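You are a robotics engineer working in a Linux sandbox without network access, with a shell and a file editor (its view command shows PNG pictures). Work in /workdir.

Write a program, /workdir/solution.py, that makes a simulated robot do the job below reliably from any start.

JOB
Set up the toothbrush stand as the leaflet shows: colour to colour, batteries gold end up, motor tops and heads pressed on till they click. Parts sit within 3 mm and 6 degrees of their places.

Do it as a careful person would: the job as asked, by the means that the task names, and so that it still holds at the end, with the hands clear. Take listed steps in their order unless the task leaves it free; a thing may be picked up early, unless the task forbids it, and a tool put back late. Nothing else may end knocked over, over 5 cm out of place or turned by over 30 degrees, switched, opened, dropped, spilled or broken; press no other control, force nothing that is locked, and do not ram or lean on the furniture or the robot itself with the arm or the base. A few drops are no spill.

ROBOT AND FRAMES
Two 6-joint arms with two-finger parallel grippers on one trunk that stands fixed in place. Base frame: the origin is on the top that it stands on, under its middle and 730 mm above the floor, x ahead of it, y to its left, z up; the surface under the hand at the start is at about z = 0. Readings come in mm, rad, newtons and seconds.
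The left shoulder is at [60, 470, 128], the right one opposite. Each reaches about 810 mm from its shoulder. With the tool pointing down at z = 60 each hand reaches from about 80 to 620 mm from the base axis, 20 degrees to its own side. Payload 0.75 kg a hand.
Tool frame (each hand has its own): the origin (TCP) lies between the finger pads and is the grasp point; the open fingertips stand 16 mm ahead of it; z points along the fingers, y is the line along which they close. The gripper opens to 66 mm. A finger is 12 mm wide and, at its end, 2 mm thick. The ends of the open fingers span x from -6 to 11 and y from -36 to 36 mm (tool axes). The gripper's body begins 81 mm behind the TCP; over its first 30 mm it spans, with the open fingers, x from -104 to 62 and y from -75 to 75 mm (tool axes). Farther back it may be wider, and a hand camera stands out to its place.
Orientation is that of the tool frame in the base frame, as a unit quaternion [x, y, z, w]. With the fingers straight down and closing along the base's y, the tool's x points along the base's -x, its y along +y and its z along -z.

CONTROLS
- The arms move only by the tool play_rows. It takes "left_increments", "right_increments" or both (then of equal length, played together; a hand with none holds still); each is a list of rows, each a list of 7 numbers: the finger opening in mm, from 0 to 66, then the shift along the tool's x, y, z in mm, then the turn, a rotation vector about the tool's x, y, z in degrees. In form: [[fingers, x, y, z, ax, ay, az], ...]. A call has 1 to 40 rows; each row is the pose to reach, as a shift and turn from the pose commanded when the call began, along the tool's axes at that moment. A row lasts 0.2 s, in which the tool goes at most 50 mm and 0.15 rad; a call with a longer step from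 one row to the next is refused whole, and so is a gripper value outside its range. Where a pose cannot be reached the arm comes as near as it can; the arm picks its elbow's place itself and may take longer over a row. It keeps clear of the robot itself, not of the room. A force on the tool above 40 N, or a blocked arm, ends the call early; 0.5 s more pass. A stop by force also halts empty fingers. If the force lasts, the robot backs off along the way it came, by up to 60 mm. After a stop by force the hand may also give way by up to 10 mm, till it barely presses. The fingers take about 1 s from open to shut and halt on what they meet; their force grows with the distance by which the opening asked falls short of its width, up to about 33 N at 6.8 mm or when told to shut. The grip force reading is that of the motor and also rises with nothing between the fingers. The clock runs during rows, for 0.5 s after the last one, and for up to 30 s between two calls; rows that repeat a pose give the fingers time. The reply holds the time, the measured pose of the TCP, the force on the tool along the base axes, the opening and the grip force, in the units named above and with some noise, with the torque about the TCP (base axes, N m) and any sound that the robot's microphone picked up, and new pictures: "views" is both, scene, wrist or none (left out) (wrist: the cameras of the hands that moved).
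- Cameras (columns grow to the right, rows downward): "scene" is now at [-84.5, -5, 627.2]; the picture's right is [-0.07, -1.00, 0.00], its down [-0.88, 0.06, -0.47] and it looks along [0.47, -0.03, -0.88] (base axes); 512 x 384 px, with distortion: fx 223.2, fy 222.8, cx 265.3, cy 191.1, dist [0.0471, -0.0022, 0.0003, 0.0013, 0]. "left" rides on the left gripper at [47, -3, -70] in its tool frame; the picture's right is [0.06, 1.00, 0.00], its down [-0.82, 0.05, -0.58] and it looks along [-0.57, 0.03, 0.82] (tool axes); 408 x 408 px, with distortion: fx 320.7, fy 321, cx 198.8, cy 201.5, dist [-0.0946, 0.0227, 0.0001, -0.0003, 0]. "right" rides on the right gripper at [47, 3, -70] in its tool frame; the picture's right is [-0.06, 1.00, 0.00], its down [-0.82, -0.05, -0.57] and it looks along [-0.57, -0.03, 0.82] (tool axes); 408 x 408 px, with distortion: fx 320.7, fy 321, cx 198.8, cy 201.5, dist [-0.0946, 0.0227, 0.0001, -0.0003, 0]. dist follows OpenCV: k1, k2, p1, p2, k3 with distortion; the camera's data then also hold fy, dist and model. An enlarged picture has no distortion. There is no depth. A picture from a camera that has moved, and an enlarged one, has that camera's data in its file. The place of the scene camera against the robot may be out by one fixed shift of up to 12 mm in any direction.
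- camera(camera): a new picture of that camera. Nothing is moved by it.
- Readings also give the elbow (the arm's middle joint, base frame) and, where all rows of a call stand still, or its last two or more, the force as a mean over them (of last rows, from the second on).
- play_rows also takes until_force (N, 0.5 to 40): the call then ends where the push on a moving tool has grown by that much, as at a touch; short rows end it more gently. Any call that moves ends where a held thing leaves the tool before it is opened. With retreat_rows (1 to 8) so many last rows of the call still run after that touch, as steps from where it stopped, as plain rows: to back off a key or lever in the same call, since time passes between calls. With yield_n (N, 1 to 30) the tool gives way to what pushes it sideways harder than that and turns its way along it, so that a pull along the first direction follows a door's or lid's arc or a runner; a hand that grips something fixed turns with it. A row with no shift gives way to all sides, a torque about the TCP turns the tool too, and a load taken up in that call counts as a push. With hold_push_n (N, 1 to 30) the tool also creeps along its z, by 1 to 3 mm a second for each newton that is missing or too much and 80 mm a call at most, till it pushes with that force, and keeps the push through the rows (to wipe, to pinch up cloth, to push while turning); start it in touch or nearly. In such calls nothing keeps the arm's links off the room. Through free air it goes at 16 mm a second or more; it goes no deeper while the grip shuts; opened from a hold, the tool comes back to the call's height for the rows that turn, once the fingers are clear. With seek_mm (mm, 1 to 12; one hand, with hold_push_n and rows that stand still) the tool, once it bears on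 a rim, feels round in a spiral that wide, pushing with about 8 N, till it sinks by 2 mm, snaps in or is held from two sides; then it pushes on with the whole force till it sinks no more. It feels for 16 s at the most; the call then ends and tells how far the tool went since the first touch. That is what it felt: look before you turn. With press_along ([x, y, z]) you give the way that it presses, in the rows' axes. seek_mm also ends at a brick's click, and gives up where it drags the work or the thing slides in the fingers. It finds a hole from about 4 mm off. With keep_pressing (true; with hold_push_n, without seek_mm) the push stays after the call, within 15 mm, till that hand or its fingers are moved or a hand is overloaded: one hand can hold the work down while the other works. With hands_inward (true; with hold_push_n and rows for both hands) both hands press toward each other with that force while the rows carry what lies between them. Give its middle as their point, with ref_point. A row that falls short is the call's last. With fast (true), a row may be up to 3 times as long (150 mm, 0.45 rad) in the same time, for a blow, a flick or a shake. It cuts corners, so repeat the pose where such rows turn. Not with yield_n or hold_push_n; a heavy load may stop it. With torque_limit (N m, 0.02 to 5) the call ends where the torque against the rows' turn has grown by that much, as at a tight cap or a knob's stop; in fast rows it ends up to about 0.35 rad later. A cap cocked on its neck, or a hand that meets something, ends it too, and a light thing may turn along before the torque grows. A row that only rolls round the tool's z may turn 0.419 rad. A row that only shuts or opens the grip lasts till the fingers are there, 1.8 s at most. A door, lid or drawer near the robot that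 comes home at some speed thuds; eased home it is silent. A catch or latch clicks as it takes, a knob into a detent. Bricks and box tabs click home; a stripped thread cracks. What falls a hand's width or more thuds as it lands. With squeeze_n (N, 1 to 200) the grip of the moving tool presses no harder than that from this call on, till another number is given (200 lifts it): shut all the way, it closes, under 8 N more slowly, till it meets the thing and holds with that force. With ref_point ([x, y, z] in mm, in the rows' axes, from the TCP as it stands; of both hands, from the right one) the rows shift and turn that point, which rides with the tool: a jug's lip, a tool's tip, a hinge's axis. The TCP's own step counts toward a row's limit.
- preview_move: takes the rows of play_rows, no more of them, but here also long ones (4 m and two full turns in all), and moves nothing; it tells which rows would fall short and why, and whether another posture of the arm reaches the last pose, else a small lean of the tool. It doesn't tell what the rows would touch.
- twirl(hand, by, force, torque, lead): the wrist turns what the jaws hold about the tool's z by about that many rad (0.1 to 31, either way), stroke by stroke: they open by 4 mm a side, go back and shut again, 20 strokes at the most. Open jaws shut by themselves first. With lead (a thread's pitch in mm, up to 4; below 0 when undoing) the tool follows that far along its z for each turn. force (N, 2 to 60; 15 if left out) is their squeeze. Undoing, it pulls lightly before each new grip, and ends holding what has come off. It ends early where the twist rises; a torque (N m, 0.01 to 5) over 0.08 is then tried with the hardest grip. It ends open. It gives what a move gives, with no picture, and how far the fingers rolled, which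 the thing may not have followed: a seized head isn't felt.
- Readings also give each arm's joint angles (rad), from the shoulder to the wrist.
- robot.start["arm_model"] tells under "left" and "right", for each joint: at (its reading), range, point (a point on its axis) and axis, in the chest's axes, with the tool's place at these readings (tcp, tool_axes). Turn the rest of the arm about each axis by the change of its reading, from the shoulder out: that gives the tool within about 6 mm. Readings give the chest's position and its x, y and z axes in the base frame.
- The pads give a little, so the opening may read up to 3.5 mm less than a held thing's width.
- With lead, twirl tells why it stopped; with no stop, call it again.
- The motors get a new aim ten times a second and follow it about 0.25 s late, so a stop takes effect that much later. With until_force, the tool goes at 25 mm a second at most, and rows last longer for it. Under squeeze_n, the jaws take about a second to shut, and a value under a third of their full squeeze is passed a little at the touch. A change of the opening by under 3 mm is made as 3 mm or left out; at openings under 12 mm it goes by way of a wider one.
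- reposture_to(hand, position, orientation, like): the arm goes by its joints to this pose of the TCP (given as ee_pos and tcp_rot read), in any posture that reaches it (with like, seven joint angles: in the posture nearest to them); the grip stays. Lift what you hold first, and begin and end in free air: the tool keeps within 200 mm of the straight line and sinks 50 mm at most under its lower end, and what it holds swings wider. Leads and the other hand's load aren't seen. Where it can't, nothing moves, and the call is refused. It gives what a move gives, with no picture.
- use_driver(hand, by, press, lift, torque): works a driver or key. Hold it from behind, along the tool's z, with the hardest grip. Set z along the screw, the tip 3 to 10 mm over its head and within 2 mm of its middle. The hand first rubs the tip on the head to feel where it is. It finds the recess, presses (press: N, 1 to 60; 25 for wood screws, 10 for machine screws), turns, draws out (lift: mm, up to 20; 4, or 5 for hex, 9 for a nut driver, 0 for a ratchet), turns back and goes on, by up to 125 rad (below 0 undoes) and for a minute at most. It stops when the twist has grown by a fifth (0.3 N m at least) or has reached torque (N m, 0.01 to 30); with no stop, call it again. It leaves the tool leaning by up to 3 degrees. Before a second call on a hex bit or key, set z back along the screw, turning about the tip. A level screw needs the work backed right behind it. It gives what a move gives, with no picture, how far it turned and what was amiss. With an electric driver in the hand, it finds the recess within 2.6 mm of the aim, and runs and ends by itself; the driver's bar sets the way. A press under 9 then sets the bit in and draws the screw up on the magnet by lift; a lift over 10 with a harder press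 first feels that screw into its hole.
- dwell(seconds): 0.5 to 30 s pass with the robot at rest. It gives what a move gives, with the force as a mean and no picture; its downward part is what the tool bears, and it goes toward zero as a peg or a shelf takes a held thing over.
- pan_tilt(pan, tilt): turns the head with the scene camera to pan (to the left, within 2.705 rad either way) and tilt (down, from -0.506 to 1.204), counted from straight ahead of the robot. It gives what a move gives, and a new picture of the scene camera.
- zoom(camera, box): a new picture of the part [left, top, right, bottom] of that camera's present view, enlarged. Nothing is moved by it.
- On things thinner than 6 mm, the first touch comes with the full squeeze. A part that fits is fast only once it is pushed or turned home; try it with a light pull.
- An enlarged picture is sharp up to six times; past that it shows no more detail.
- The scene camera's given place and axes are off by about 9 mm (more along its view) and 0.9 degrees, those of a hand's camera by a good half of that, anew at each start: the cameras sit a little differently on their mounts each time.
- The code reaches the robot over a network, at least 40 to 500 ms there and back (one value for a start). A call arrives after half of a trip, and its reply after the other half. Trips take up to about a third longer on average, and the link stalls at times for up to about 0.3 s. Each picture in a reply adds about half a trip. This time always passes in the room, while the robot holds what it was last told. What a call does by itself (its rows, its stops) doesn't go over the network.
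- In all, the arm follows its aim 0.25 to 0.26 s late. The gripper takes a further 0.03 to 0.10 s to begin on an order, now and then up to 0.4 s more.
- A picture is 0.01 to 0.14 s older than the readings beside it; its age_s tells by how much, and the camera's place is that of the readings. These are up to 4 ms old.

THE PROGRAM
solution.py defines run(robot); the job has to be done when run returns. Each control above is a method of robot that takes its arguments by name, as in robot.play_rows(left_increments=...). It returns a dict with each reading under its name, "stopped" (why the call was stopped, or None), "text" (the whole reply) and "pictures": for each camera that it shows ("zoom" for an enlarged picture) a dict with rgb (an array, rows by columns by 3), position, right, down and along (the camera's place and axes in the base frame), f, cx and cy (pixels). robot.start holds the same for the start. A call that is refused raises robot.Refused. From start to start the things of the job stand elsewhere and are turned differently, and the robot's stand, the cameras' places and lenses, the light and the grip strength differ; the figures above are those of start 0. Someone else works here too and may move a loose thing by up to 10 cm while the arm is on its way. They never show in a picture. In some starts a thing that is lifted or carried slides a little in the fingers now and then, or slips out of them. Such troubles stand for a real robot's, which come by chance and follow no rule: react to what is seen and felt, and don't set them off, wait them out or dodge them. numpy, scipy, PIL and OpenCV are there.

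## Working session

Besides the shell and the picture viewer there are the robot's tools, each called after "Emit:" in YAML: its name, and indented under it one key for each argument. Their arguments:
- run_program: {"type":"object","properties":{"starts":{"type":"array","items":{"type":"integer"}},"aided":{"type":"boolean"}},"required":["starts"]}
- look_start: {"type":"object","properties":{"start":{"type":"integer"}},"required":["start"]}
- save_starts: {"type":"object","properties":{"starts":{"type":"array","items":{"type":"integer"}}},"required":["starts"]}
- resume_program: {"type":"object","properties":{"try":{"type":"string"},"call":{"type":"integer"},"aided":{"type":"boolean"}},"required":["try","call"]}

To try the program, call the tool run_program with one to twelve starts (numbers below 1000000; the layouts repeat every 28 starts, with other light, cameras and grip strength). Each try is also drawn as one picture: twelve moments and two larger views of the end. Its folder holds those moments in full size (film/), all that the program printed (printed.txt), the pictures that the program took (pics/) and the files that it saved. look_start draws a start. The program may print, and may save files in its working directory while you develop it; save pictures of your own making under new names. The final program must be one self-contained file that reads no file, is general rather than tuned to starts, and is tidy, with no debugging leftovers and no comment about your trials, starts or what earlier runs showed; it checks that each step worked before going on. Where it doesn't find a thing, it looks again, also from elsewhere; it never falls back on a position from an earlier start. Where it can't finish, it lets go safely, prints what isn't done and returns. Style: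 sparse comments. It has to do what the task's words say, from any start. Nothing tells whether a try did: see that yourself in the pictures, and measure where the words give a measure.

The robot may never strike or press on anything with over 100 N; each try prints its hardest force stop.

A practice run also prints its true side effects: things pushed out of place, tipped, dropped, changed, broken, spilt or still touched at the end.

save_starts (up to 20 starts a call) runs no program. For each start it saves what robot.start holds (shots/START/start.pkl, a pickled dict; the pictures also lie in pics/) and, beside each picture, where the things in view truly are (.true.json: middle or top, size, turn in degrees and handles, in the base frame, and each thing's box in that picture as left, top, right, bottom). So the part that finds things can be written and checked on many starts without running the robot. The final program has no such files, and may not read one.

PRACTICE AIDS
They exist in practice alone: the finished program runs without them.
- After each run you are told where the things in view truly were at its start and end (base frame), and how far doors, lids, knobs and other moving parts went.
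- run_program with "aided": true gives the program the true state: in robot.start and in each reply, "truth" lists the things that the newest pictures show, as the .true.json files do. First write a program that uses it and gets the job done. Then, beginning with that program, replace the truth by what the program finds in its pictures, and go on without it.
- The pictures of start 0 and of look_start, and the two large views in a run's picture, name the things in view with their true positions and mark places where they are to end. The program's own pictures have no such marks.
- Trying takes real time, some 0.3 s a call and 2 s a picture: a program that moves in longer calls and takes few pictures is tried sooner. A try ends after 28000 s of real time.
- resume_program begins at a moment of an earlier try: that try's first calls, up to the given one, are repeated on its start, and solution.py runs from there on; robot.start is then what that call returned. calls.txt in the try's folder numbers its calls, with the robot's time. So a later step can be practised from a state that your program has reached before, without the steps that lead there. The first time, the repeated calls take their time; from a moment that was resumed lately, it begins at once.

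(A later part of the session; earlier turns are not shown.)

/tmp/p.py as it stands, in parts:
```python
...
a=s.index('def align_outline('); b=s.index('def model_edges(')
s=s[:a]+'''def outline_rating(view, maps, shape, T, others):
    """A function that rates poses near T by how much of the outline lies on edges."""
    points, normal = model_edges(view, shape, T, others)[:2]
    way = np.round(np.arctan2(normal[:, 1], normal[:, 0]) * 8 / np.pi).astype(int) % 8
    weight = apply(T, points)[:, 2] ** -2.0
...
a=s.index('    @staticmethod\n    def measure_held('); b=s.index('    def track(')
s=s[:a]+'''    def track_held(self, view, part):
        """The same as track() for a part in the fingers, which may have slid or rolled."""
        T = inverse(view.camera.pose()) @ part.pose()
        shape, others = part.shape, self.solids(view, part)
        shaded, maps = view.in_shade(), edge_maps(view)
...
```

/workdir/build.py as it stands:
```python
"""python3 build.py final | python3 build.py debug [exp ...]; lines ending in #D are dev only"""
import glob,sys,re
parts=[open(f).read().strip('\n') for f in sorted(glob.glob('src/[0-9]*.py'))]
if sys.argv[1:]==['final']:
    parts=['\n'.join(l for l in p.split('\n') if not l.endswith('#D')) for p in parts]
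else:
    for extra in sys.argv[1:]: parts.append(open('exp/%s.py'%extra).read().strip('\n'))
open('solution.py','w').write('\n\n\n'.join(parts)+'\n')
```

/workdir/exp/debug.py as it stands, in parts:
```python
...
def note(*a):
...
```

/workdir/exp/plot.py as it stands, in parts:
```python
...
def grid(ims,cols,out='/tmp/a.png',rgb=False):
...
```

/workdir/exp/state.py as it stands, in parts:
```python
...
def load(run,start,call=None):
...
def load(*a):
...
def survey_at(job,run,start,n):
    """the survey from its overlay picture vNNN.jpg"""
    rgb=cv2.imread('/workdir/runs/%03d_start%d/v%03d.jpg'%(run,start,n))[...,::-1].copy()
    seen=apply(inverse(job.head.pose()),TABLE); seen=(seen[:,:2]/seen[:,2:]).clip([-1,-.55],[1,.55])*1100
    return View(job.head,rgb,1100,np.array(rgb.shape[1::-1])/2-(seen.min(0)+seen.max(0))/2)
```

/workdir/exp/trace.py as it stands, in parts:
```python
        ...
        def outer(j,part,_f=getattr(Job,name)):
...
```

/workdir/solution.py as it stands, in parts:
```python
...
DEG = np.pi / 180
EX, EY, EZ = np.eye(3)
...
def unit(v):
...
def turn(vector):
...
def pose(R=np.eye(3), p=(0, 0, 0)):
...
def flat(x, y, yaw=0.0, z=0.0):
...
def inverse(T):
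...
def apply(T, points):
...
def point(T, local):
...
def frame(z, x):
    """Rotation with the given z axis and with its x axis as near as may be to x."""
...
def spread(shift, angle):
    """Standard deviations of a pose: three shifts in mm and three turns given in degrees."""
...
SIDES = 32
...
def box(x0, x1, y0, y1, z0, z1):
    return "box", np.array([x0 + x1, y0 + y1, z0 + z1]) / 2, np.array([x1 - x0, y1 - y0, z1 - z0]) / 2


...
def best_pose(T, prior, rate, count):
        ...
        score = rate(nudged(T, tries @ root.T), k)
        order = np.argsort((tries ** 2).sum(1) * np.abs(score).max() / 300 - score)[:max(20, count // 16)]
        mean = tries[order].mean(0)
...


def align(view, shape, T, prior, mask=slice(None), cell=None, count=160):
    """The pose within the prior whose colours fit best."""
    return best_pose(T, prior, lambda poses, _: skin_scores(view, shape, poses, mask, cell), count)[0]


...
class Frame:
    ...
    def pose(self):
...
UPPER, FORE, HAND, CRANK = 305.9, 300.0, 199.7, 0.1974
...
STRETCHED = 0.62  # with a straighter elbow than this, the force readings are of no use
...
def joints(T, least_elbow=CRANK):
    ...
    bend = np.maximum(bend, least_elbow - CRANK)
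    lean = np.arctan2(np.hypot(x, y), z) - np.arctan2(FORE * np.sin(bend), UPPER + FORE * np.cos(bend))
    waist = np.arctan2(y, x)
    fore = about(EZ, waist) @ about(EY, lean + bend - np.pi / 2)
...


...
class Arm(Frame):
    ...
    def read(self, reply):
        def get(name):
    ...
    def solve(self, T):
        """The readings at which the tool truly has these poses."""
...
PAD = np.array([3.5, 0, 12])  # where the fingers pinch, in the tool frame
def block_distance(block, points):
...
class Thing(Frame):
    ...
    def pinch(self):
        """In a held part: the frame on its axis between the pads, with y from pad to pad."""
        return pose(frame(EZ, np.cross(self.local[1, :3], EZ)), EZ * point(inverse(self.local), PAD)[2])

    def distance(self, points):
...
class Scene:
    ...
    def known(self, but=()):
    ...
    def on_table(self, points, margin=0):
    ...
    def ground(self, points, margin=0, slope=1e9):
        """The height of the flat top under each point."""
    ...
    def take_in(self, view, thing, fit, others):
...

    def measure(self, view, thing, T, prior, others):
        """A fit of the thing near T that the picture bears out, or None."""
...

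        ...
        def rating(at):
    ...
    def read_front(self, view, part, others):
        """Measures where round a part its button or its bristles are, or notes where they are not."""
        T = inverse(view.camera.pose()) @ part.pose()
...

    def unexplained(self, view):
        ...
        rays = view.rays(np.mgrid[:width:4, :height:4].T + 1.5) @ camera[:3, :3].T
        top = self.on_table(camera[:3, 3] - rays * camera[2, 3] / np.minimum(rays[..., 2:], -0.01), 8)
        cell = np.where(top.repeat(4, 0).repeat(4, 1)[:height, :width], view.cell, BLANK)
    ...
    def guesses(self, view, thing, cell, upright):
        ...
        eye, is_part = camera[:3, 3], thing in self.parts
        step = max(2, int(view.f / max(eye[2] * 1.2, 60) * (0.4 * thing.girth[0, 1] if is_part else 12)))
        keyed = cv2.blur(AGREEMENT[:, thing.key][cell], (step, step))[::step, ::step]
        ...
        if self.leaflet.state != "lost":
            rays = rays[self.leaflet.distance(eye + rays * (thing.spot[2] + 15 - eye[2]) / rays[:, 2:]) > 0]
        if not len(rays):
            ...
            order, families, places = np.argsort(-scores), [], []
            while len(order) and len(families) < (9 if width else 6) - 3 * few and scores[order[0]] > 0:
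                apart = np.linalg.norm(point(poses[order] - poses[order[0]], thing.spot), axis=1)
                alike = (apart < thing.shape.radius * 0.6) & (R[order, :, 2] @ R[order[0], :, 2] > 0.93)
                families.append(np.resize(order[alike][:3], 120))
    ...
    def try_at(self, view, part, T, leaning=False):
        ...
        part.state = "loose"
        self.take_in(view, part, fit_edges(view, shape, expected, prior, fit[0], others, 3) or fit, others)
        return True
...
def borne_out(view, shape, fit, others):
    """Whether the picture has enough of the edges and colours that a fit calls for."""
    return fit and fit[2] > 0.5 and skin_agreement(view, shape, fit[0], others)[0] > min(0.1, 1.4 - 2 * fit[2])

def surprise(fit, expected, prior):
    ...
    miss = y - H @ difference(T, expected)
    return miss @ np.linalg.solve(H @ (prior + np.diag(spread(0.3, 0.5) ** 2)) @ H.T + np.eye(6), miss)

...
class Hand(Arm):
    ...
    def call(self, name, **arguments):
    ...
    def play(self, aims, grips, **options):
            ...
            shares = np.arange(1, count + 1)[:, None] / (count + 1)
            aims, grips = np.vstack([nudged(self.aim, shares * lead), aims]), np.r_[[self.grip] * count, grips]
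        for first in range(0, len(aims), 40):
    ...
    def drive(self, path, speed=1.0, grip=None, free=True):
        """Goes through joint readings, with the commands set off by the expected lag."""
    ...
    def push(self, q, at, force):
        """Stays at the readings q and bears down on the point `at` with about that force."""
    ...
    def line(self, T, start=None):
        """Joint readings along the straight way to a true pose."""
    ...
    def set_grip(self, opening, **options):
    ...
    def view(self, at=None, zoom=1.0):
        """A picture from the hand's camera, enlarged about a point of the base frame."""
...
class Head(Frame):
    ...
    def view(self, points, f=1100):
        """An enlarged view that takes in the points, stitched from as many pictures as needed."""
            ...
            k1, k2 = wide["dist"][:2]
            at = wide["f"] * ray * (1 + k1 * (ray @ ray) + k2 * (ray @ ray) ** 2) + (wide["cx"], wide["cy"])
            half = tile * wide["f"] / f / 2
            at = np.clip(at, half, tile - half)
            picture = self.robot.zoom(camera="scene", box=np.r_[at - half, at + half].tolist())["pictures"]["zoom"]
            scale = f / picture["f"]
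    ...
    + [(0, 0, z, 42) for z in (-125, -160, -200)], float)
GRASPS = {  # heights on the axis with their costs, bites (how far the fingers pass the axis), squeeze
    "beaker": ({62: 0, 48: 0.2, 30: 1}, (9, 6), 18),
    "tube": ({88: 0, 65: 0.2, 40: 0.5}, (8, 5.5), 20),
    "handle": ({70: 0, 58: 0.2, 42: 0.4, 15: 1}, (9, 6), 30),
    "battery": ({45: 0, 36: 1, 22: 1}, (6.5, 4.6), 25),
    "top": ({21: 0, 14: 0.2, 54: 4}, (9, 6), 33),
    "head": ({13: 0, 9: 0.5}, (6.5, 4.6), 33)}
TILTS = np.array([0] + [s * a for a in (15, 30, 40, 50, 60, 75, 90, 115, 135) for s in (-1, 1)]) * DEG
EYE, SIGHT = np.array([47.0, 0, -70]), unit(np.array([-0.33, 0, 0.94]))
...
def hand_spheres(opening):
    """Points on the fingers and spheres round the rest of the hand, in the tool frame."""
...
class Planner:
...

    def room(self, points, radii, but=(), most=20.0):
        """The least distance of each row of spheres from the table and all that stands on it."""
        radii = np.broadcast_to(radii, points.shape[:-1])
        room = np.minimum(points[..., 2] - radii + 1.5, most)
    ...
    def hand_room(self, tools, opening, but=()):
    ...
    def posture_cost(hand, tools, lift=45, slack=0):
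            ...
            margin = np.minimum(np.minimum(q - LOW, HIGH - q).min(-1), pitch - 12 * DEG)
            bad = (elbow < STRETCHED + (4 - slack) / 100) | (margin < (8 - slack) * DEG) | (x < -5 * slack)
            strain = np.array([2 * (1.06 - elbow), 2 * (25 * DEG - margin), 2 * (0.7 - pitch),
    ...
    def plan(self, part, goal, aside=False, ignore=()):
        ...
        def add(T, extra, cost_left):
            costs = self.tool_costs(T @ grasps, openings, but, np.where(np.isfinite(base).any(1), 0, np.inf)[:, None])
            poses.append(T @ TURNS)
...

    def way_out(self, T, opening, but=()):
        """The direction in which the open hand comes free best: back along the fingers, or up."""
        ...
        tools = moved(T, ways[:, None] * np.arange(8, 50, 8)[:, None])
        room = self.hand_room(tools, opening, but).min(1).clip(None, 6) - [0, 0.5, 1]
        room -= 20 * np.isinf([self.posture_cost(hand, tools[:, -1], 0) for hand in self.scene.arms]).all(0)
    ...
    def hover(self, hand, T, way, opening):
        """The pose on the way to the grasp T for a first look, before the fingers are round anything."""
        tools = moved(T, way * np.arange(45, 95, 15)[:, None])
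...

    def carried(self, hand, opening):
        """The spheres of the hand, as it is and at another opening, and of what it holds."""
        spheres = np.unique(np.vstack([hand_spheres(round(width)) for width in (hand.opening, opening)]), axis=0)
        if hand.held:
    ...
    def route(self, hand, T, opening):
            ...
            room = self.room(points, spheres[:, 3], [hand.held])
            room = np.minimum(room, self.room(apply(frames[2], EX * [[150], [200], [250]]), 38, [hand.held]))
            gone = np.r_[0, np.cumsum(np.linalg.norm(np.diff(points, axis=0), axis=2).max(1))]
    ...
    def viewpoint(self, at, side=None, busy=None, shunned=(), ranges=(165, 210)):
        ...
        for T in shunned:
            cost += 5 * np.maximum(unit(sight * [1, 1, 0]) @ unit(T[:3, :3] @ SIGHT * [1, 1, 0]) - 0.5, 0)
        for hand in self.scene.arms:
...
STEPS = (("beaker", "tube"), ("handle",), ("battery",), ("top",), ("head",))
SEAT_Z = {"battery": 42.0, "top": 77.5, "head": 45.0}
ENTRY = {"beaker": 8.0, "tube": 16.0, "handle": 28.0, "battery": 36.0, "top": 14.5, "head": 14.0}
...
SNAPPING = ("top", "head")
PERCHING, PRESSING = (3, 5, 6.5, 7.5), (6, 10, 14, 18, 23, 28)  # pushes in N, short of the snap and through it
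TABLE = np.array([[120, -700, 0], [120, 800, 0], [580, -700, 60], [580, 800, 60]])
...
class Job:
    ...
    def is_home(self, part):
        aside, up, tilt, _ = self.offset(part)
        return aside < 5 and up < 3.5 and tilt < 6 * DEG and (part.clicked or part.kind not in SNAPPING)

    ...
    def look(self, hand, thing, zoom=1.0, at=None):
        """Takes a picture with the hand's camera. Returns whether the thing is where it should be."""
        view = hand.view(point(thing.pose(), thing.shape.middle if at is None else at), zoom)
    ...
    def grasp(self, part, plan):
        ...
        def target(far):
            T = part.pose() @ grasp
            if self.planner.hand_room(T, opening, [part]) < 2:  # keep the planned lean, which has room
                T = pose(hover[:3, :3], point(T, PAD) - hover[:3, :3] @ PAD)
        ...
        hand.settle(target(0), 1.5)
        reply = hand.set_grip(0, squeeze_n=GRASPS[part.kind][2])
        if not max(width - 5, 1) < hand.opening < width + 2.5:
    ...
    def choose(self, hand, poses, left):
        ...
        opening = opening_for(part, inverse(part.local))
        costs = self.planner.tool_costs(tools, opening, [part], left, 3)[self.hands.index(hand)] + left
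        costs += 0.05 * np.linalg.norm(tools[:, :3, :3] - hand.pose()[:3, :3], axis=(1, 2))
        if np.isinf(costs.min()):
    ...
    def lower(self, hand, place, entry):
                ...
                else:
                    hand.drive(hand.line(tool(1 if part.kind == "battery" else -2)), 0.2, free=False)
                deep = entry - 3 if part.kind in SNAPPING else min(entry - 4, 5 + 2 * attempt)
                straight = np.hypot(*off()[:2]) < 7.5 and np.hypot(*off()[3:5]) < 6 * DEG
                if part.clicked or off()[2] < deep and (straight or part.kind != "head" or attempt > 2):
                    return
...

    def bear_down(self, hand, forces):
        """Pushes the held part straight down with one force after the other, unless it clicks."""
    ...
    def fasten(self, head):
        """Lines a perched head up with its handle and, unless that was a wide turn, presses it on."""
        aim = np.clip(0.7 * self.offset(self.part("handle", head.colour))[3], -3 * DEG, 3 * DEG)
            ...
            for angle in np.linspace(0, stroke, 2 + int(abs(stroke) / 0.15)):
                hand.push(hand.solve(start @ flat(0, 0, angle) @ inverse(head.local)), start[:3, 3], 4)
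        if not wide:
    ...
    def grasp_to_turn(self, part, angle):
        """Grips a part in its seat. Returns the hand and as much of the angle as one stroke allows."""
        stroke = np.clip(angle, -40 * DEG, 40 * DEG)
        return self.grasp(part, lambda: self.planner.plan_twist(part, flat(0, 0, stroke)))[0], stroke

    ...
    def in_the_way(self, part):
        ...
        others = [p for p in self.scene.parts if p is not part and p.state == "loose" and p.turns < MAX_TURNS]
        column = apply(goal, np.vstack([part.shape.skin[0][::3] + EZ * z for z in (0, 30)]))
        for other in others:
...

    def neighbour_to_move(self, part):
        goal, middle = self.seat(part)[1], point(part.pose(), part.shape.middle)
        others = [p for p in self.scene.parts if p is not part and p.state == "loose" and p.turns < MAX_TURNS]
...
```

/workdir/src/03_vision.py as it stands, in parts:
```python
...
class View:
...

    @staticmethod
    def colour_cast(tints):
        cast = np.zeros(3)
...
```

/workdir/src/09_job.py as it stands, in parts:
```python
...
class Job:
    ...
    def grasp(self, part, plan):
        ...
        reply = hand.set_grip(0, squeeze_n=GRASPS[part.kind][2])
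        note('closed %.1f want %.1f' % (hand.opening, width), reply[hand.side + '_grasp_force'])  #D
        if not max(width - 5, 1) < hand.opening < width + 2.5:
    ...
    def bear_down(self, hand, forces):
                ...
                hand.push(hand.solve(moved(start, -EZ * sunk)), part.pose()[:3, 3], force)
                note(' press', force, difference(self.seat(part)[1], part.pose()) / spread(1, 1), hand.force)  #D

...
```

```bash
cd /workdir && cat > /tmp/e.py <<'E'
import re
def rs(f,a,b):
    """replace, with any whitespace in a matching any whitespace"""
    f='/workdir/src/'+[x for x in __import__('os').listdir('/workdir/src') if x.startswith(f)][0]
    s=open(f).read(); pat=r'\s+'.join(map(re.escape,a.split()))
    m=re.findall(pat,s); assert len(m)==1,(f,a,len(m))
    open(f,'w').write(re.sub(pat,lambda _:b,s))
E
cp /tmp/e.py exp/rs.py; cat >> /tmp/e.py <<'E'
rs('01','''def flat(x, y, yaw=0.0, z=0.0): return pose(turn(EZ * yaw), (x, y, z))''','''def flat(x, y, yaw=0.0):
    return pose(turn(EZ * yaw), (x, y, 0))''')
rs('02','''def piece(low, high, side, bottom=None, top=None): return low, high, [side] * SIDES + [side if bottom is None else bottom, side if top is None else top]''',
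'''def piece(low, high, side, bottom=None):
    return low, high, [side] * SIDES + [side if bottom is None else bottom, side]''')
rs('02','''return "box", np.array([x0 + x1, y0 + y1, z0 + z1]) / 2, np.array([x1 - x0, y1 - y0, z1 - z0]) / 2''',
'''low, high = np.array([x0, y0, z0]), np.array([x1, y1, z1])
    return "box", (low + high) / 2, (high - low) / 2''')
rs('03','''order = np.argsort((tries ** 2).sum(1) * np.abs(score).max() / 300 - score)[:max(20, count // 16)]''',
'''penalty = (tries ** 2).sum(1) * np.abs(score).max() / 300
        order = np.argsort(penalty - score)[:max(20, count // 16)]''')
rs('03','''return best_pose(T, prior, lambda poses, _: skin_scores(view, shape, poses, mask, cell), count)[0]''',
'''def rate(poses, _):
        return skin_scores(view, shape, poses, mask, cell)

    return best_pose(T, prior, rate, count)[0]''')
rs('03','''return np.array([[cv2.GaussianBlur(cv2.dilate(layer, np.ones((size, size))), (0, 0), 0.5 + size / 3) for layer in maps] for size in (7, 3, 1)])''',
'''return np.array([[cv2.GaussianBlur(cv2.dilate(layer, np.ones((n, n))), (0, 0), 0.5 + n / 3)
                      for layer in maps] for n in (7, 3, 1)])''')
rs('03','''swing = view.slopes(T, points)[:, :, 5] turning = np.abs((normal * swing).sum(1)) > 0.25 * scale \\ * np.hypot(*points.T[:2]).clip(0, 15)''',
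'''swing = np.abs((normal * view.slopes(T, points)[:, :, 5]).sum(1))
        turning = swing > 0.25 * scale * np.hypot(*points.T[:2]).clip(0, 15)''')
rs('05','''lean = np.arctan2(np.hypot(x, y), z) - np.arctan2(FORE * np.sin(bend), UPPER + FORE * np.cos(bend))''',
'''lean = np.arctan2(np.hypot(x, y), z)
    lean = lean - np.arctan2(FORE * np.sin(bend), UPPER + FORE * np.cos(bend))''')
rs('06','''return pose(frame(EZ, np.cross(self.local[1, :3], EZ)), EZ * point(inverse(self.local), PAD)[2])''',
'''height = point(inverse(self.local), PAD)[2]
        return pose(frame(EZ, np.cross(self.local[1, :3], EZ)), EZ * height)''')
rs('06','''return max(((rating(fit[0])(fit[0]), fit) for fit in fits if borne_out(shaded, shape, fit, others)), key=lambda pair: pair[0], default=(0, None))''',
'''rated = [(rating(fit[0])(fit[0]), fit) for fit in fits
                     if borne_out(shaded, shape, fit, others)]
            return max(rated, key=lambda pair: pair[0], default=(0, None))''')
rs('06','"""Measures where round a part its button or its bristles are, or notes where they are not."""','"""Measures where round a part its button or bristles are, or notes where they are not."""')
rs('06','''top = self.on_table(camera[:3, 3] - rays * camera[2, 3] / np.minimum(rays[..., 2:], -0.01), 8)''',
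'''hits = camera[:3, 3] - rays * camera[2, 3] / np.minimum(rays[..., 2:], -0.01)
        top = self.on_table(hits, 8)''')
rs('06','''step = max(2, int(view.f / max(eye[2] * 1.2, 60) * (0.4 * thing.girth[0, 1] if is_part else 12)))''',
'''grain = 0.4 * thing.girth[0, 1] if is_part else 12
        step = max(2, int(view.f / max(eye[2] * 1.2, 60) * grain))''')
rs('06','''rays = rays[self.leaflet.distance(eye + rays * (thing.spot[2] + 15 - eye[2]) / rays[:, 2:]) > 0]''',
'''hits = eye + rays * (thing.spot[2] + 15 - eye[2]) / rays[:, 2:]
            rays = rays[self.leaflet.distance(hits) > 0]''')
rs('06','''scores = np.concatenate([skin_scores(view, thing.shape, some, slice(None, None, 6), cell) for some in np.array_split(inverse(camera) @ poses, 8)])''',
'''scores = np.concatenate([skin_scores(view, thing.shape, some, np.s_[::6], cell)
                                     for some in np.array_split(inverse(camera) @ poses, 8)])''')
rs('06','''while len(order) and len(families) < (9 if width else 6) - 3 * few and scores[order[0]] > 0:''',
'''most, near = (9 if width else 6) - 3 * few, thing.shape.radius
            while len(order) and len(families) < most and scores[order[0]] > 0:''')
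rs('06','''alike = (apart < thing.shape.radius * 0.6) & (R[order, :, 2] @ R[order[0], :, 2] > 0.93)''','''alike = (apart < near * 0.6) & (R[order, :, 2] @ R[order[0], :, 2] > 0.93)''')
rs('06','''crowded = (np.linalg.norm(places - places[-1], axis=1) < thing.shape.radius).sum() > 3 order = order[~(alike | crowded & (apart < thing.shape.radius))]''',
'''crowded = (np.linalg.norm(places - places[-1], axis=1) < near).sum() > 3
                order = order[~(alike | crowded & (apart < near))]''')
rs('06','''floats = min([(points[:, 2] - self.ground(points, 2)).min()] + [other.distance(points).min() + 3 for other in self.known([thing] + self.boards)])''',
'''gaps = [other.distance(points).min() + 3 for other in self.known([thing] + self.boards)]
        floats = min(gaps + [(points[:, 2] - self.ground(points, 2)).min()])''')
rs('06','''start = align(view, shape, T, prior, slice(None, None, 2), cell, 100) fit = fit_edges(view, shape, T, prior, start, others, 5 if thing in self.parts else 16)''',
'''start = align(view, shape, T, prior, np.s_[::2], cell, 100)
                reach = 5 if thing in self.parts else 16
                fit = fit_edges(view, shape, T, prior, start, others, reach)''')
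rs('06','''self.take_in(view, part, fit_edges(view, shape, expected, prior, fit[0], others, 3) or fit, others)''',
'''fit = fit_edges(view, shape, expected, prior, fit[0], others, 3) or fit
        self.take_in(view, part, fit, others)''')
rs('06','''return fit and fit[2] > 0.5 and skin_agreement(view, shape, fit[0], others)[0] > min(0.1, 1.4 - 2 * fit[2])''',
'''return fit and fit[2] > 0.5 \\
        and skin_agreement(view, shape, fit[0], others)[0] > min(0.1, 1.4 - 2 * fit[2])''')
rs('06','''return miss @ np.linalg.solve(H @ (prior + np.diag(spread(0.3, 0.5) ** 2)) @ H.T + np.eye(6), miss)''',
'''doubt = prior + np.diag(spread(0.3, 0.5) ** 2)
    return miss @ np.linalg.solve(H @ doubt @ H.T + np.eye(6), miss)''')
rs('07','''aims, grips = np.vstack([nudged(self.aim, shares * lead), aims]), np.r_[[self.grip] * count, grips]''',
'''aims = np.vstack([nudged(self.aim, shares * lead), aims])
            grips = np.r_[[self.grip] * count, grips]''')
rs('07','''at = wide["f"] * ray * (1 + k1 * (ray @ ray) + k2 * (ray @ ray) ** 2) + (wide["cx"], wide["cy"])''',
'''stretch = 1 + k1 * (ray @ ray) + k2 * (ray @ ray) ** 2
            at = wide["f"] * ray * stretch + (wide["cx"], wide["cy"])''')
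rs('07','''picture = self.robot.zoom(camera="scene", box=np.r_[at - half, at + half].tolist())["pictures"]["zoom"]''',
'''window = np.r_[at - half, at + half].tolist()
            picture = self.robot.zoom(camera="scene", box=window)["pictures"]["zoom"]''')
rs('07','box_ = np.r_[centre - half, centre + half].tolist() picture = self.call("zoom", camera=self.side, box=box_)','''window = np.r_[centre - half, centre + half].tolist()
        picture = self.call("zoom", camera=self.side, box=window)''')
rs('08','GRASPS = { # heights on the axis with their costs, bites (how far the fingers pass the axis), squeeze','GRASPS = {  # heights on the axis with their costs, how far the fingers pass the axis, squeeze')
rs('08','''TILTS = np.array([0] + [s * a for a in (15, 30, 40, 50, 60, 75, 90, 115, 135) for s in (-1, 1)]) * DEG''','''TILTS = np.r_[0, np.outer([15, 30, 40, 50, 60, 75, 90, 115, 135], [-1, 1]).ravel()] * DEG''')
rs('08','''room = np.min([block_distance(block, points) for block in part.shape.blocks], 0) - spheres[:, 3] costs[at] += np.where(room.min(1) < -0.5, np.inf, 0)''',
'''gaps = np.min([block_distance(block, points) for block in part.shape.blocks], 0)
        costs[at] += np.where((gaps - spheres[:, 3]).min(1) < -0.5, np.inf, 0)''')
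rs('08','''bad = (elbow < STRETCHED + (4 - slack) / 100) | (margin < (8 - slack) * DEG) | (x < -5 * slack)''',
'''bad = (elbow < STRETCHED + (4 - slack) / 100) | (margin < (8 - slack) * DEG) \\
                | (x < -5 * slack)''')
rs('08','''over = grid[:, None] + EZ * [[14], [60]] room = np.min([t.distance(over[:, 0] + EZ * 0).clip(0, 120) if t not in scene.boards else np.min([block_distance(b, apply(inverse(t.pose()), over[:, 0])) for b in t.shape.blocks[1:]], 0) + 25 for t in scene.known([part])] + [block_distance(b, over[:, 1]) for b in self.own], 0)''',
'''gaps = [block_distance(block, grid + EZ * 60) for block in self.own]
        for thing in scene.known([part]):
            if thing in scene.boards:
                local = apply(inverse(thing.pose()), grid + EZ * 14)
                gaps += [block_distance(block, local) + 25 for block in thing.shape.blocks[1:]]
            else:
                gaps.append(thing.distance(grid + EZ * 14).clip(0, 120))
        room = np.min(gaps, 0)''')
rs('08','''costs = self.tool_costs(T @ grasps, openings, but, np.where(np.isfinite(base).any(1), 0, np.inf)[:, None])''',
'''usable = np.where(np.isfinite(base).any(1), 0, np.inf)[:, None]
            costs = self.tool_costs(T @ grasps, openings, but, usable)''')
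rs('08','"""The pose on the way to the grasp T for a first look, before the fingers are round anything."""','"""The pose on the way to the grasp T for a first look, with the fingers still free."""')
rs('08','''spheres = np.unique(np.vstack([hand_spheres(round(width)) for width in (hand.opening, opening)]), axis=0)''',
'''spheres = np.vstack([hand_spheres(round(width)) for width in (hand.opening, opening)])
        spheres = np.unique(spheres, axis=0)''')
rs('08','def carried(self, hand, opening):','@staticmethod\n    def carried(hand, opening):')
rs('08','''room = np.minimum(room, self.room(apply(frames[2], EX * [[150], [200], [250]]), 38, [hand.held]))''',
'''forearm = apply(frames[2], EX * [[150], [200], [250]])
            room = np.minimum(room, self.room(forearm, 38, [hand.held]))''')
rs('08','''cost += 5 * np.maximum(unit(sight * [1, 1, 0]) @ unit(T[:3, :3] @ SIGHT * [1, 1, 0]) - 0.5, 0)''',
'''alike = unit(sight * [1, 1, 0]) @ unit(T[:3, :3] @ SIGHT * [1, 1, 0])
            cost += 5 * np.maximum(alike - 0.5, 0)''')
rs('08','def room(self, points, radii, but=(), most=20.0):','def room(self, points, radii, but=()):')
rs('08','radii = np.broadcast_to(radii, points.shape[:-1])','radii, most = np.broadcast_to(radii, points.shape[:-1]), 20.0')
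rs('08','def way_out(self, T, opening, but=()):','def way_out(self, T, opening):')
rs('08','room = self.hand_room(tools, opening, but).min(1).clip(None, 6)','room = self.hand_room(tools, opening).min(1).clip(None, 6)')
rs('09','PERCHING, PRESSING = (3, 5, 6.5, 7.5), (6, 10, 14, 18, 23, 28) # pushes in N, short of the snap and through it','''PERCHING = (3, 5, 6.5, 7.5)  # pushes in N that stay short of the snap
PRESSING = (6, 10, 14, 18, 23, 28)''')
rs('09','''return aside < 5 and up < 3.5 and tilt < 6 * DEG and (part.clicked or part.kind not in SNAPPING)''',
'''fast = part.clicked or part.kind not in SNAPPING
        return aside < 5 and up < 3.5 and tilt < 6 * DEG and fast''')
rs('09','''in_stand = part.parent is scene.stand and not self.riders(part) if seen.get(part) is False and (part.state == "loose" or in_stand and seen[scene.stand]):''',
'''in_stand = part.parent is scene.stand and not self.riders(part) and seen[scene.stand]
            if seen.get(part) is False and (part.state == "loose" or in_stand):''')
rs('09','''"""Takes a picture with the hand's camera. Returns whether the thing is where it should be."""''','''"""Takes a picture with the hand's camera. Returns whether the thing is in its place."""''')
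rs('09','< 2: # keep the planned lean, which has room','< 2:  # the planned lean has room')
rs('09','''costs = self.planner.tool_costs(tools, opening, [part], left, 3)[self.hands.index(hand)] + left''',
'''costs = self.planner.tool_costs(tools, opening, [part], left, 3)
        costs = costs[self.hands.index(hand)] + left''')
rs('09','''hand.drive(hand.line(tool(1 if part.kind == "battery" else -2)), 0.2, free=False)''',
'''bottom = 1 if part.kind == "battery" else -2
                    hand.drive(hand.line(tool(bottom)), 0.2, free=False)''')
rs('09','''if part.clicked or off()[2] < deep and (straight or part.kind != "head" or attempt > 2):''',
'''will_do = straight or part.kind != "head" or attempt > 2
                if part.clicked or off()[2] < deep and will_do:''')
rs('09','"""Lines a perched head up with its handle and, unless that was a wide turn, presses it on."""','"""Lines a perched head up with its handle and, after a small turn, presses it on."""')
rs('09','''hand.push(hand.solve(start @ flat(0, 0, angle) @ inverse(head.local)), start[:3, 3], 4)''',
'''tool = start @ flat(0, 0, angle) @ inverse(head.local)
                hand.push(hand.solve(tool), start[:3, 3], 4)''')
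rs('09','"""Grips a part in its seat. Returns the hand and as much of the angle as one stroke allows."""','"""Grips a part in its seat. Returns the hand and the angle that one stroke allows."""')
rs('09','''return self.grasp(part, lambda: self.planner.plan_twist(part, flat(0, 0, stroke)))[0], stroke''',
'''hand, _ = self.grasp(part, lambda: self.planner.plan_twist(part, flat(0, 0, stroke)))
        return hand, stroke''')
rs('09','''below = {"battery": ["handle"], "top": ["handle", "battery"], "head": ["top"]}.get(part.kind, []) return all(p and p.state == "set" for p in (self.part(kind, part.colour) for kind in below))''',
'''below = [self.part(kind, part.colour) for kind in BELOW.get(part.kind, ())]
        return all(p and p.state == "set" for p in below)''')
rs('09','SEAT_Z = {','BELOW = {"battery": ("handle",), "top": ("handle", "battery"), "head": ("top",)}\nSEAT_Z = {')
rs('09','''others = [p for p in self.scene.parts if p is not part and p.state == "loose" and p.turns < MAX_TURNS] column =''','column =')
rs('09','for other in others: if other.distance(column)','for other in self.movable(part):\n            if other.distance(column)')
rs('09','''others = [p for p in self.scene.parts if p is not part and p.state == "loose" and p.turns < MAX_TURNS] gaps = {p: p.distance(np.array([middle, goal[:3, 3]])).min() for p in others} near = sorted((p for p in others if gaps[p] < 110), key=gaps.get)''',
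'''gaps = {p: p.distance(np.array([middle, goal[:3, 3]])).min() for p in self.movable(part)}
        near = sorted((p for p in gaps if gaps[p] < 110), key=gaps.get)''')
rs('09','''def in_the_way(self, part): """A loose part that blocks the part's seat, or else one that keeps the hands off it."""''',
'''def movable(self, but):
        return [p for p in self.scene.parts
                if p is not but and p.state == "loose" and p.turns < MAX_TURNS]

    def in_the_way(self, part):
        """A loose part that blocks the part's seat."""''')
rs('09','''def neighbour_to_move(self, part):''','''def neighbour_to_move(self, part):
        """A loose part that keeps the hands off the part or its seat."""''')
rs('09','''reply = hand.set_grip(0, squeeze_n=GRASPS[part.kind][2])''','hand.set_grip(0, squeeze_n=GRASPS[part.kind][2])')
rs('09',", reply[hand.side + '_grasp_force'])",")")
rs('09','def bear_down(self, hand, forces):','@staticmethod\n    def bear_down(hand, forces):')
rs('09',"note(' press', force, difference(self.seat(part)[1], part.pose()) / spread(1, 1), hand.force)","note(' press', force, difference(start, hand.pose()) / spread(1, 1), hand.force)")
rs('06','def measure(self, view, thing, T, prior, others):','@staticmethod\n    def measure(view, thing, T, prior, others):')
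E
python3 /tmp/e.py && grep -n 'flat(.*,.*,.*,.*)' src/*.py | grep -v 'flat(0, 0' | head; python3 lint.py; awk 'length>100' solution.py; grep -n -B1 -A8 'def slopes' src/03_vision.py
```

```text
2714 lines; comments 23 ; lengths >100: 0 >110: 0 >120: 0
unused arg rate _
unused arg slopes self
99-
100:    def slopes(self, T, points):
101-        """How the pixels of a thing's points move with a small shift and turn of the thing."""
102-        seen = apply(T, points)
103-        lens = np.zeros((len(points), 2, 3))
104-        lens[:, 0, 0] = lens[:, 1, 1] = 1
105-        lens[:, :, 2] = -seen[:, :2] / seen[:, 2:]
106-        shift = lens * (self.f / seen[:, 2])[:, None, None] @ T[:3, :3]
107-        return np.concatenate([shift, np.cross(points[:, None], shift)], 2)
108-
```

```bash
cd /workdir && cat exp/lib.py; head -c 1500 exp/replay.py; cat > /tmp/cmp.py <<'E'
import sys,os
exec(open('/workdir/exp/state.py').read())
import hashlib
j=load(41,62,100)
out=[]
for p in j.scene.parts[:8]:
    if p.state=='loose':
        out.append(np.round(j.planner.spots(p,j.seat(p)[1]),3).ravel())
        c=j.planner.plan(p,j.seat(p)[1]); out.append(np.r_[c[0],c[2].ravel()])
j=load(41,62,0); v=survey_at(j,41,62,1)
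for p in j.scene.parts[2::3]:
    r=j.scene.search_again(v,p); out.append(np.r_[r,p.pose().ravel()])
a=np.concatenate(out); print(len(a),hashlib.md5(np.round(a,3).tobytes()).hexdigest(),np.nansum(a[np.isfinite(a)]))
E
sed -i 's/clip(\[-1,-.55\],\[1,.55\])/clip([-1.08,-.55],[1.08,.55])/' exp/state.py; python3 /tmp/cmp.py; mv src src_new; cp -r src_bak11 src; python3 /tmp/cmp.py; rm -r src; mv src_new src
```

```text
import glob,time,pickle,json,sys
for _f in sorted(glob.glob('/workdir/src/[0-9]*.py')): exec(compile(open(_f).read(),_f,'exec'))
exec(open('/workdir/exp/plot.py').read())
exec(open('/workdir/exp/draw.py').read())
np.set_printoptions(precision=2,suppress=True,linewidth=170)
exec(open('/workdir/exp/lib.py').read())
from PIL import Image
DEBUG=0
def note(*a):
    if DEBUG: print(*a)
def picture(f):
    p=json.load(open(f[:-4]+'.json')); p['rgb']=np.array(Image.open(f).convert('RGB')); return p
START=pickle.load(open('/workdir/shots/0/start.pkl','rb'))
def new_scene(camera):
    B=Belief(); return Scene(B,Frame(B,None,camera,spread(8,.8)),[])
def survey_of(run):
    fs=sorted(glob.glob(run+'/pics/*.png')); k=[i for i,f in enumerate(fs) if f.endswith('scene.png')][1]
    wide=picture(fs[k]); zs=[]
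    for f in fs[k+1:]:
        if 'zoom' not in f: break
        p=picture(f)
        if np.abs(np.subtract(p['position'],wide['position'])).max()>1 or len(zs)==12: break
        zs.append(p)
    M=np.zeros((1080,1952,3),np.float32); c=np.array([976,540.])
    for p in zs:
        s=1100/p['f']
        L=cv2.warpAffine(np.float32(p['rgb'])+1,np.array([[s,0,c[0]-s*p['cx']],[0,s,c[1]-s*p['cy']]]),(1952,1080),flags=cv2.INTER_LINEAR,borderValue=(np.nan,)*3)
        new=~np.isnan(L[...,0]); sh=new&(M[...,0]>0); M[new]=L[new]*(M[sh].mean(0)/L[sh].mean(0) if sh.sum()>200 else 1)
    sc=new_scene(seen_from(wide)); return sc,View(sc.head,np.uint8(M.clip(0,255)),1100,c)
def look_of(f):
    d=pickle.load(open(f,'rb')); sc=new_scene(d['camera']); sc.head.put(None,d['camera']); sc.top=np.array([[0,0,-1.]])
    for t,(state,faced,T,P) in zip(sc.fixtures+sc.parts,d['things']):
        t.state=state; t.put(None,d['camera']@T); A=adjoint(t.local); sc.belief.P[t.slot,t.slot312 4c963566f29909cb1ae67c74f6f0d84e 11601.253994721392
312 4c963566f29909cb1ae67c74f6f0d84e 11601.253994721392
```

```bash
cd /workdir && rm -rf src_bak5 src_bak6 src_bak7 && cp -r src src_bak12 && python3 build.py debug e8 && df -h /workdir | tail -1
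```

```text
/dev/vda        252G   21G   61G  26% /
```

Emit:
run_program:
  starts: [68,69,70,71,72,73]

```text
start 68: the program ran to its end; ended at 1385 s after 807 calls; force stops 0; side effects: none; picture: runs/042_start68/film.png
truly, at the start (base frame, mm): red brush handle middle [328.0, 463.0, 47.0], turned -4.0 degrees; black brush battery middle [264.0, 361.0, 33.0], turned 138.0 degrees; yellow brush handle middle [229.0, 504.0, 47.0], turned -103.0 degrees; black brush battery middle [285.0, 489.0, 33.0], turned 105.0 degrees; green brush handle middle [371.0, 449.0, 47.0], turned -94.0 degrees; black brush battery middle [217.0, 371.0, 33.0], turned -91.0 degrees; blue brush handle middle [283.0, 424.0, 47.0], turned -91.0 degrees; black brush battery middle [258.0, 324.0, 33.0], turned -43.0 degrees; orange rinse beaker middle [382.0, 327.0, 46.0], turned -73.0 degrees; teal toothpaste tube middle [442.0, -25.0, 37.0], turned -90.0 degrees; red motor top middle [356.0, -153.0, 21.0], turned 65.0 degrees; red brush head middle [213.0, -211.0, 41.0], turned -90.0 degrees; yellow motor top middle [320.0, -223.0, 21.0], turned 10.0 degrees; yellow brush head middle [213.0, -157.0, 41.0], turned -90.0 degrees; green motor top middle [286.0, -83.0, 21.0], turned -44.0 degrees; green brush head middle [213.0, -103.0, 41.0], turned -90.0 degrees
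truly, at the end (base frame, mm): red brush handle middle [241.0, 211.0, 55.0], turned -89.0 degrees; black brush battery middle [241.0, 157.0, 83.0], turned 66.0 degrees; yellow brush handle middle [241.0, 157.0, 55.0], turned -90.0 degrees; black brush battery middle [241.0, 210.0, 83.0], turned 41.0 degrees; green brush handle middle [241.0, 103.0, 55.0], turned -91.0 degrees; black brush battery middle [241.0, 48.0, 83.0], turned -17.0 degrees; blue brush handle middle [241.0, 49.0, 55.0], turned -88.0 degrees; black brush battery middle [241.0, 103.0, 83.0], turned -38.0 degrees; orange rinse beaker middle [303.0, 183.0, 54.0], turned -85.0 degrees; teal toothpaste tube middle [303.0, 75.0, 71.0], turned -90.0 degrees; red motor top middle [241.0, 211.0, 124.0], turned -22.0 degrees; red brush head middle [239.0, 211.0, 171.0], turned -90.0 degrees; yellow motor top middle [241.0, 157.0, 124.0], turned -132.0 degrees; yellow brush head middle [240.0, 157.0, 171.0], turned -90.0 degrees; green motor top middle [241.0, 103.0, 124.0], turned -165.0 degrees; green brush head middle [240.0, 103.0, 171.0], turned -92.0 degrees

start 69: the program ran to its end; ended at 1292 s after 715 calls; force stops 0; side effects: none; picture: runs/042_start69/film.png
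truly, at the start (base frame, mm): red brush handle middle [300.0, 418.0, 47.0], turned 171.0 degrees; black brush battery middle [249.0, 508.0, 33.0], turned -124.0 degrees; yellow brush handle middle [330.0, 521.0, 47.0], turned -90.0 degrees; black brush battery middle [252.0, 558.0, 25.0], turned -41.0 degrees; green brush handle middle [393.0, 342.0, 47.0], turned -124.0 degrees; black brush battery middle [377.0, 548.0, 33.0], turned -114.0 degrees; blue brush handle middle [321.0, 481.0, 47.0], turned 3.0 degrees; black brush battery middle [278.0, 322.0, 25.0], turned -55.0 degrees; orange rinse beaker middle [406.0, 461.0, 46.0], turned 151.0 degrees; teal toothpaste tube middle [505.0, -75.0, 11.0], turned 69.0 degrees; red motor top middle [319.0, -23.0, 21.0], turned 160.0 degrees; red brush head middle [263.0, -161.0, 41.0], turned -90.0 degrees; yellow motor top middle [506.0, -113.0, 13.0], turned -147.0 degrees; yellow brush head middle [263.0, -107.0, 41.0], turned -90.0 degrees; green motor top middle [432.0, 93.0, 13.0], turned -101.0 degrees; green brush head middle [263.0, -53.0, 41.0], turned -90.0 degrees
truly, at the end (base frame, mm): red brush handle middle [291.0, 261.0, 55.0], turned -89.0 degrees; black brush battery middle [291.0, 261.0, 83.0], turned -134.0 degrees; yellow brush handle middle [291.0, 207.0, 55.0], turned -90.0 degrees; black brush battery middle [290.0, 153.0, 83.0], turned -52.0 degrees; green brush handle middle [291.0, 153.0, 55.0], turned -91.0 degrees; black brush battery middle [291.0, 207.0, 83.0], turned -124.0 degrees; blue brush handle middle [291.0, 99.0, 55.0], turned -89.0 degrees; black brush battery middle [291.0, 99.0, 83.0], turned -62.0 degrees; orange rinse beaker middle [352.0, 234.0, 54.0], turned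 146.0 degrees; teal toothpaste tube middle [354.0, 127.0, 71.0], turned 90.0 degrees; red motor top middle [291.0, 261.0, 124.0], turned -87.0 degrees; red brush head middle [289.0, 261.0, 171.0], turned -91.0 degrees; yellow motor top middle [291.0, 207.0, 124.0], turned 140.0 degrees; yellow brush head middle [289.0, 207.0, 171.0], turned -87.0 degrees; green motor top middle [291.0, 153.0, 124.0], turned 72.0 degrees; green brush head middle [289.0, 153.0, 171.0], turned -87.0 degrees

start 70: the program ran to its end; ended at 1649 s after 779 calls; force stops 0; side effects: none; picture: runs/042_start70/film.png
truly, at the start (base frame, mm): red brush handle middle [316.0, 313.0, 47.0], turned 104.0 degrees; black brush battery middle [252.0, 208.0, 33.0], turned 151.0 degrees; yellow brush handle middle [224.0, 323.0, 47.0], turned -130.0 degrees; black brush battery middle [274.0, 379.0, 7.0], turned 7.0 degrees; green brush handle middle [372.0, 152.0, 47.0], turned 35.0 degrees; black brush battery middle [313.0, 254.0, 33.0], turned -161.0 degrees; blue brush handle middle [269.0, 267.0, 47.0], turned -83.0 degrees; black brush battery middle [237.0, 139.0, 33.0], turned -120.0 degrees; orange rinse beaker middle [372.0, 227.0, 46.0], turned -79.0 degrees; teal toothpaste tube middle [294.0, -359.0, 63.0], turned 16.0 degrees; red motor top middle [332.0, -175.0, 21.0], turned 127.0 degrees; red brush head middle [213.0, -361.0, 41.0], turned -90.0 degrees; yellow motor top middle [379.0, -359.0, 21.0], turned 17.0 degrees; yellow brush head middle [213.0, -307.0, 41.0], turned -90.0 degrees; green motor top middle [373.0, -256.0, 21.0], turned 91.0 degrees; green brush head middle [213.0, -253.0, 41.0], turned -90.0 degrees
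truly, at the end (base frame, mm): red brush handle middle [241.0, 62.0, 55.0], turned -92.0 degrees; black brush battery middle [241.0, -47.0, 83.0], turned 175.0 degrees; yellow brush handle middle [241.0, 7.0, 55.0], turned -90.0 degrees; green brush handle middle [241.0, -47.0, 55.0], turned -88.0 degrees; black brush battery middle [241.0, 7.0, 83.0], turned -161.0 degrees; blue brush handle middle [241.0, -101.0, 55.0], turned -90.0 degrees; orange rinse beaker middle [302.0, 34.0, 54.0], turned -86.0 degrees; teal toothpaste tube middle [302.0, -74.0, 71.0], turned -90.0 degrees; red motor top middle [241.0, 62.0, 124.0], turned 171.0 degrees; red brush head middle [240.0, 61.0, 171.0], turned -89.0 degrees; yellow motor top middle [241.0, 7.0, 124.0], turned -161.0 degrees; yellow brush head middle [239.0, 7.0, 171.0], turned -88.0 degrees; green motor top middle [241.0, -47.0, 124.0], turned -30.0 degrees; green brush head middle [239.0, -47.0, 171.0], turned -92.0 degrees; blue motor top middle [241.0, -101.0, 124.0], turned 52.0 degrees; blue brush head middle [240.0, -101.0, 171.0], turned -90.0 degrees

start 71: the program ran to its end; ended at 1426 s after 921 calls; force stops 0; side effects: none; picture: runs/042_start71/film.png
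truly, at the start (base frame, mm): red brush handle middle [330.0, 314.0, 47.0], turned -90.0 degrees; black brush battery middle [364.0, 409.0, 33.0], turned 86.0 degrees; yellow brush handle middle [312.0, 494.0, 13.0], turned -1.0 degrees; black brush battery middle [265.0, 480.0, 7.0], turned 0.0 degrees; green brush handle middle [422.0, 174.0, 13.0], turned 180.0 degrees; black brush battery middle [399.0, 437.0, 33.0], turned -41.0 degrees; blue brush handle middle [330.0, 368.0, 47.0], turned -90.0 degrees; black brush battery middle [233.0, 240.0, 33.0], turned -67.0 degrees; orange rinse beaker middle [442.0, 354.0, 46.0], turned 75.0 degrees; teal toothpaste tube middle [423.0, -124.0, 63.0], turned -17.0 degrees; red motor top middle [475.0, -184.0, 13.0], turned 12.0 degrees; red brush head middle [263.0, -261.0, 41.0], turned -90.0 degrees; yellow motor top middle [407.0, -290.0, 21.0], turned -19.0 degrees; yellow brush head middle [263.0, -207.0, 41.0], turned -90.0 degrees; green motor top middle [315.0, -77.0, 21.0], turned 135.0 degrees; green brush head middle [263.0, -153.0, 41.0], turned -90.0 degrees
truly, at the end (base frame, mm): red brush handle middle [291.0, 161.0, 55.0], turned -91.0 degrees; black brush battery middle [291.0, 54.0, 83.0], turned 83.0 degrees; yellow brush handle middle [291.0, 107.0, 55.0], turned -92.0 degrees; green brush handle middle [291.0, 53.0, 55.0], turned -89.0 degrees; black brush battery middle [291.0, 161.0, 83.0], turned -80.0 degrees; blue brush handle middle [291.0, -1.0, 55.0], turned -89.0 degrees; orange rinse beaker middle [353.0, 133.0, 54.0], turned 63.0 degrees; teal toothpaste tube middle [354.0, 27.0, 71.0], turned 91.0 degrees; red motor top middle [291.0, 161.0, 124.0], turned 164.0 degrees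; red brush head middle [289.0, 161.0, 172.0], turned -90.0 degrees; yellow motor top middle [291.0, 107.0, 124.0], turned 61.0 degrees; yellow brush head middle [289.0, 107.0, 171.0], turned -90.0 degrees; green motor top middle [291.0, 53.0, 124.0], turned -91.0 degrees; green brush head middle [289.0, 53.0, 171.0], turned -87.0 degrees; blue motor top middle [291.0, -1.0, 124.0], turned 25.0 degrees; blue brush head middle [289.0, -1.0, 171.0], turned -87.0 degrees

start 72: the program ran to its end; ended at 1482 s after 914 calls; force stops 0; side effects: none; picture: runs/042_start72/film.png
truly, at the start (base frame, mm): red brush handle middle [400.0, 228.0, 47.0], turned -3.0 degrees; black brush battery middle [252.0, 334.0, 7.0], turned -1.0 degrees; yellow brush handle middle [300.0, 161.0, 47.0], turned -8.0 degrees; black brush battery middle [294.0, 211.0, 33.0], turned -109.0 degrees; green brush handle middle [372.0, 46.0, 27.0], turned -3.0 degrees; black brush battery middle [265.0, 163.0, 33.0], turned -90.0 degrees; blue brush handle middle [345.0, 184.0, 47.0], turned -91.0 degrees; black brush battery middle [472.0, 249.0, 7.0], turned -91.0 degrees; orange rinse beaker middle [401.0, 321.0, 42.0], turned -25.0 degrees; teal toothpaste tube middle [415.0, -222.0, 63.0], turned 65.0 degrees; red motor top middle [319.0, -416.0, 21.0], turned 171.0 degrees; red brush head middle [263.0, -411.0, 41.0], turned -90.0 degrees; yellow motor top middle [510.0, -294.0, 13.0], turned 170.0 degrees; yellow brush head middle [263.0, -357.0, 41.0], turned -90.0 degrees; green motor top middle [321.0, -355.0, 21.0], turned -151.0 degrees; green brush head middle [263.0, -303.0, 41.0], turned -90.0 degrees
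truly, at the end (base frame, mm): red brush handle middle [291.0, 11.0, 55.0], turned -91.0 degrees; yellow brush handle middle [291.0, -43.0, 55.0], turned -89.0 degrees; black brush battery middle [291.0, 11.0, 83.0], turned -104.0 degrees; green brush handle middle [291.0, -97.0, 55.0], turned -90.0 degrees; blue brush handle middle [291.0, -151.0, 55.0], turned -91.0 degrees; black brush battery middle [291.0, -151.0, 83.0], turned -48.0 degrees; orange rinse beaker middle [353.0, -15.0, 54.0], turned -89.0 degrees; teal toothpaste tube middle [353.0, -123.0, 71.0], turned 90.0 degrees; red motor top middle [291.0, 11.0, 124.0], turned -72.0 degrees; red brush head middle [289.0, 11.0, 171.0], turned -87.0 degrees; yellow motor top middle [291.0, -43.0, 124.0], turned 51.0 degrees; yellow brush head middle [289.0, -43.0, 171.0], turned -93.0 degrees; green motor top middle [291.0, -97.0, 124.0], turned -5.0 degrees; green brush head middle [290.0, -97.0, 171.0], turned -91.0 degrees; blue motor top middle [291.0, -151.0, 124.0], turned 1.0 degrees; blue brush head middle [289.0, -151.0, 171.0], turned -91.0 degrees

start 73: the program ran to its end; ended at 1216 s after 694 calls; force stops 0; side effects: none; picture: runs/042_start73/film.png
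truly, at the start (base frame, mm): red brush handle middle [404.0, 261.0, 47.0], turned 126.0 degrees; black brush battery middle [270.0, 352.0, 33.0], turned 93.0 degrees; yellow brush handle middle [330.0, 371.0, 47.0], turned -90.0 degrees; black brush battery middle [294.0, 254.0, 33.0], turned 144.0 degrees; green brush handle middle [459.0, 205.0, 39.0], turned 98.0 degrees; black brush battery middle [351.0, 260.0, 33.0], turned -179.0 degrees; blue brush handle middle [313.0, 317.0, 47.0], turned -120.0 degrees; black brush battery middle [235.0, 335.0, 33.0], turned -130.0 degrees; orange rinse beaker middle [416.0, 366.0, 46.0], turned -18.0 degrees; teal toothpaste tube middle [351.0, -227.0, 63.0], turned -40.0 degrees; red motor top middle [402.0, -283.0, 21.0], turned 163.0 degrees; red brush head middle [263.0, -311.0, 41.0], turned -90.0 degrees; yellow motor top middle [380.0, -93.0, 13.0], turned 83.0 degrees; yellow brush head middle [263.0, -257.0, 41.0], turned -90.0 degrees; green motor top middle [201.0, -132.0, 13.0], turned -149.0 degrees; green brush head middle [263.0, -203.0, 41.0], turned -90.0 degrees
truly, at the end (base frame, mm): red brush handle middle [291.0, 111.0, 55.0], turned -88.0 degrees; yellow brush handle middle [291.0, 57.0, 55.0], turned -90.0 degrees; green brush handle middle [291.0, 3.0, 55.0], turned -89.0 degrees; black brush battery middle [292.0, 57.0, 83.0], turned 177.0 degrees; blue brush handle middle [291.0, -51.0, 55.0], turned -92.0 degrees; orange rinse beaker middle [352.0, 85.0, 54.0], turned -18.0 degrees; teal toothpaste tube middle [354.0, -23.0, 71.0], turned -88.0 degrees; red motor top middle [291.0, 111.0, 124.0], turned -104.0 degrees; red brush head middle [289.0, 111.0, 171.0], turned -87.0 degrees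; yellow motor top middle [291.0, 57.0, 124.0], turned -88.0 degrees; yellow brush head middle [290.0, 57.0, 171.0], turned -88.0 degrees; green motor top middle [291.0, 3.0, 124.0], turned -66.0 degrees; green brush head middle [289.0, 3.0, 171.0], turned -87.0 degrees; blue motor top middle [291.0, -51.0, 124.0], turned -92.0 degrees; blue brush head middle [289.0, -50.0, 171.0], turned -93.0 degrees; brush handle board middle [335.0, 290.0, 10.0], turned -90.0 degrees
```

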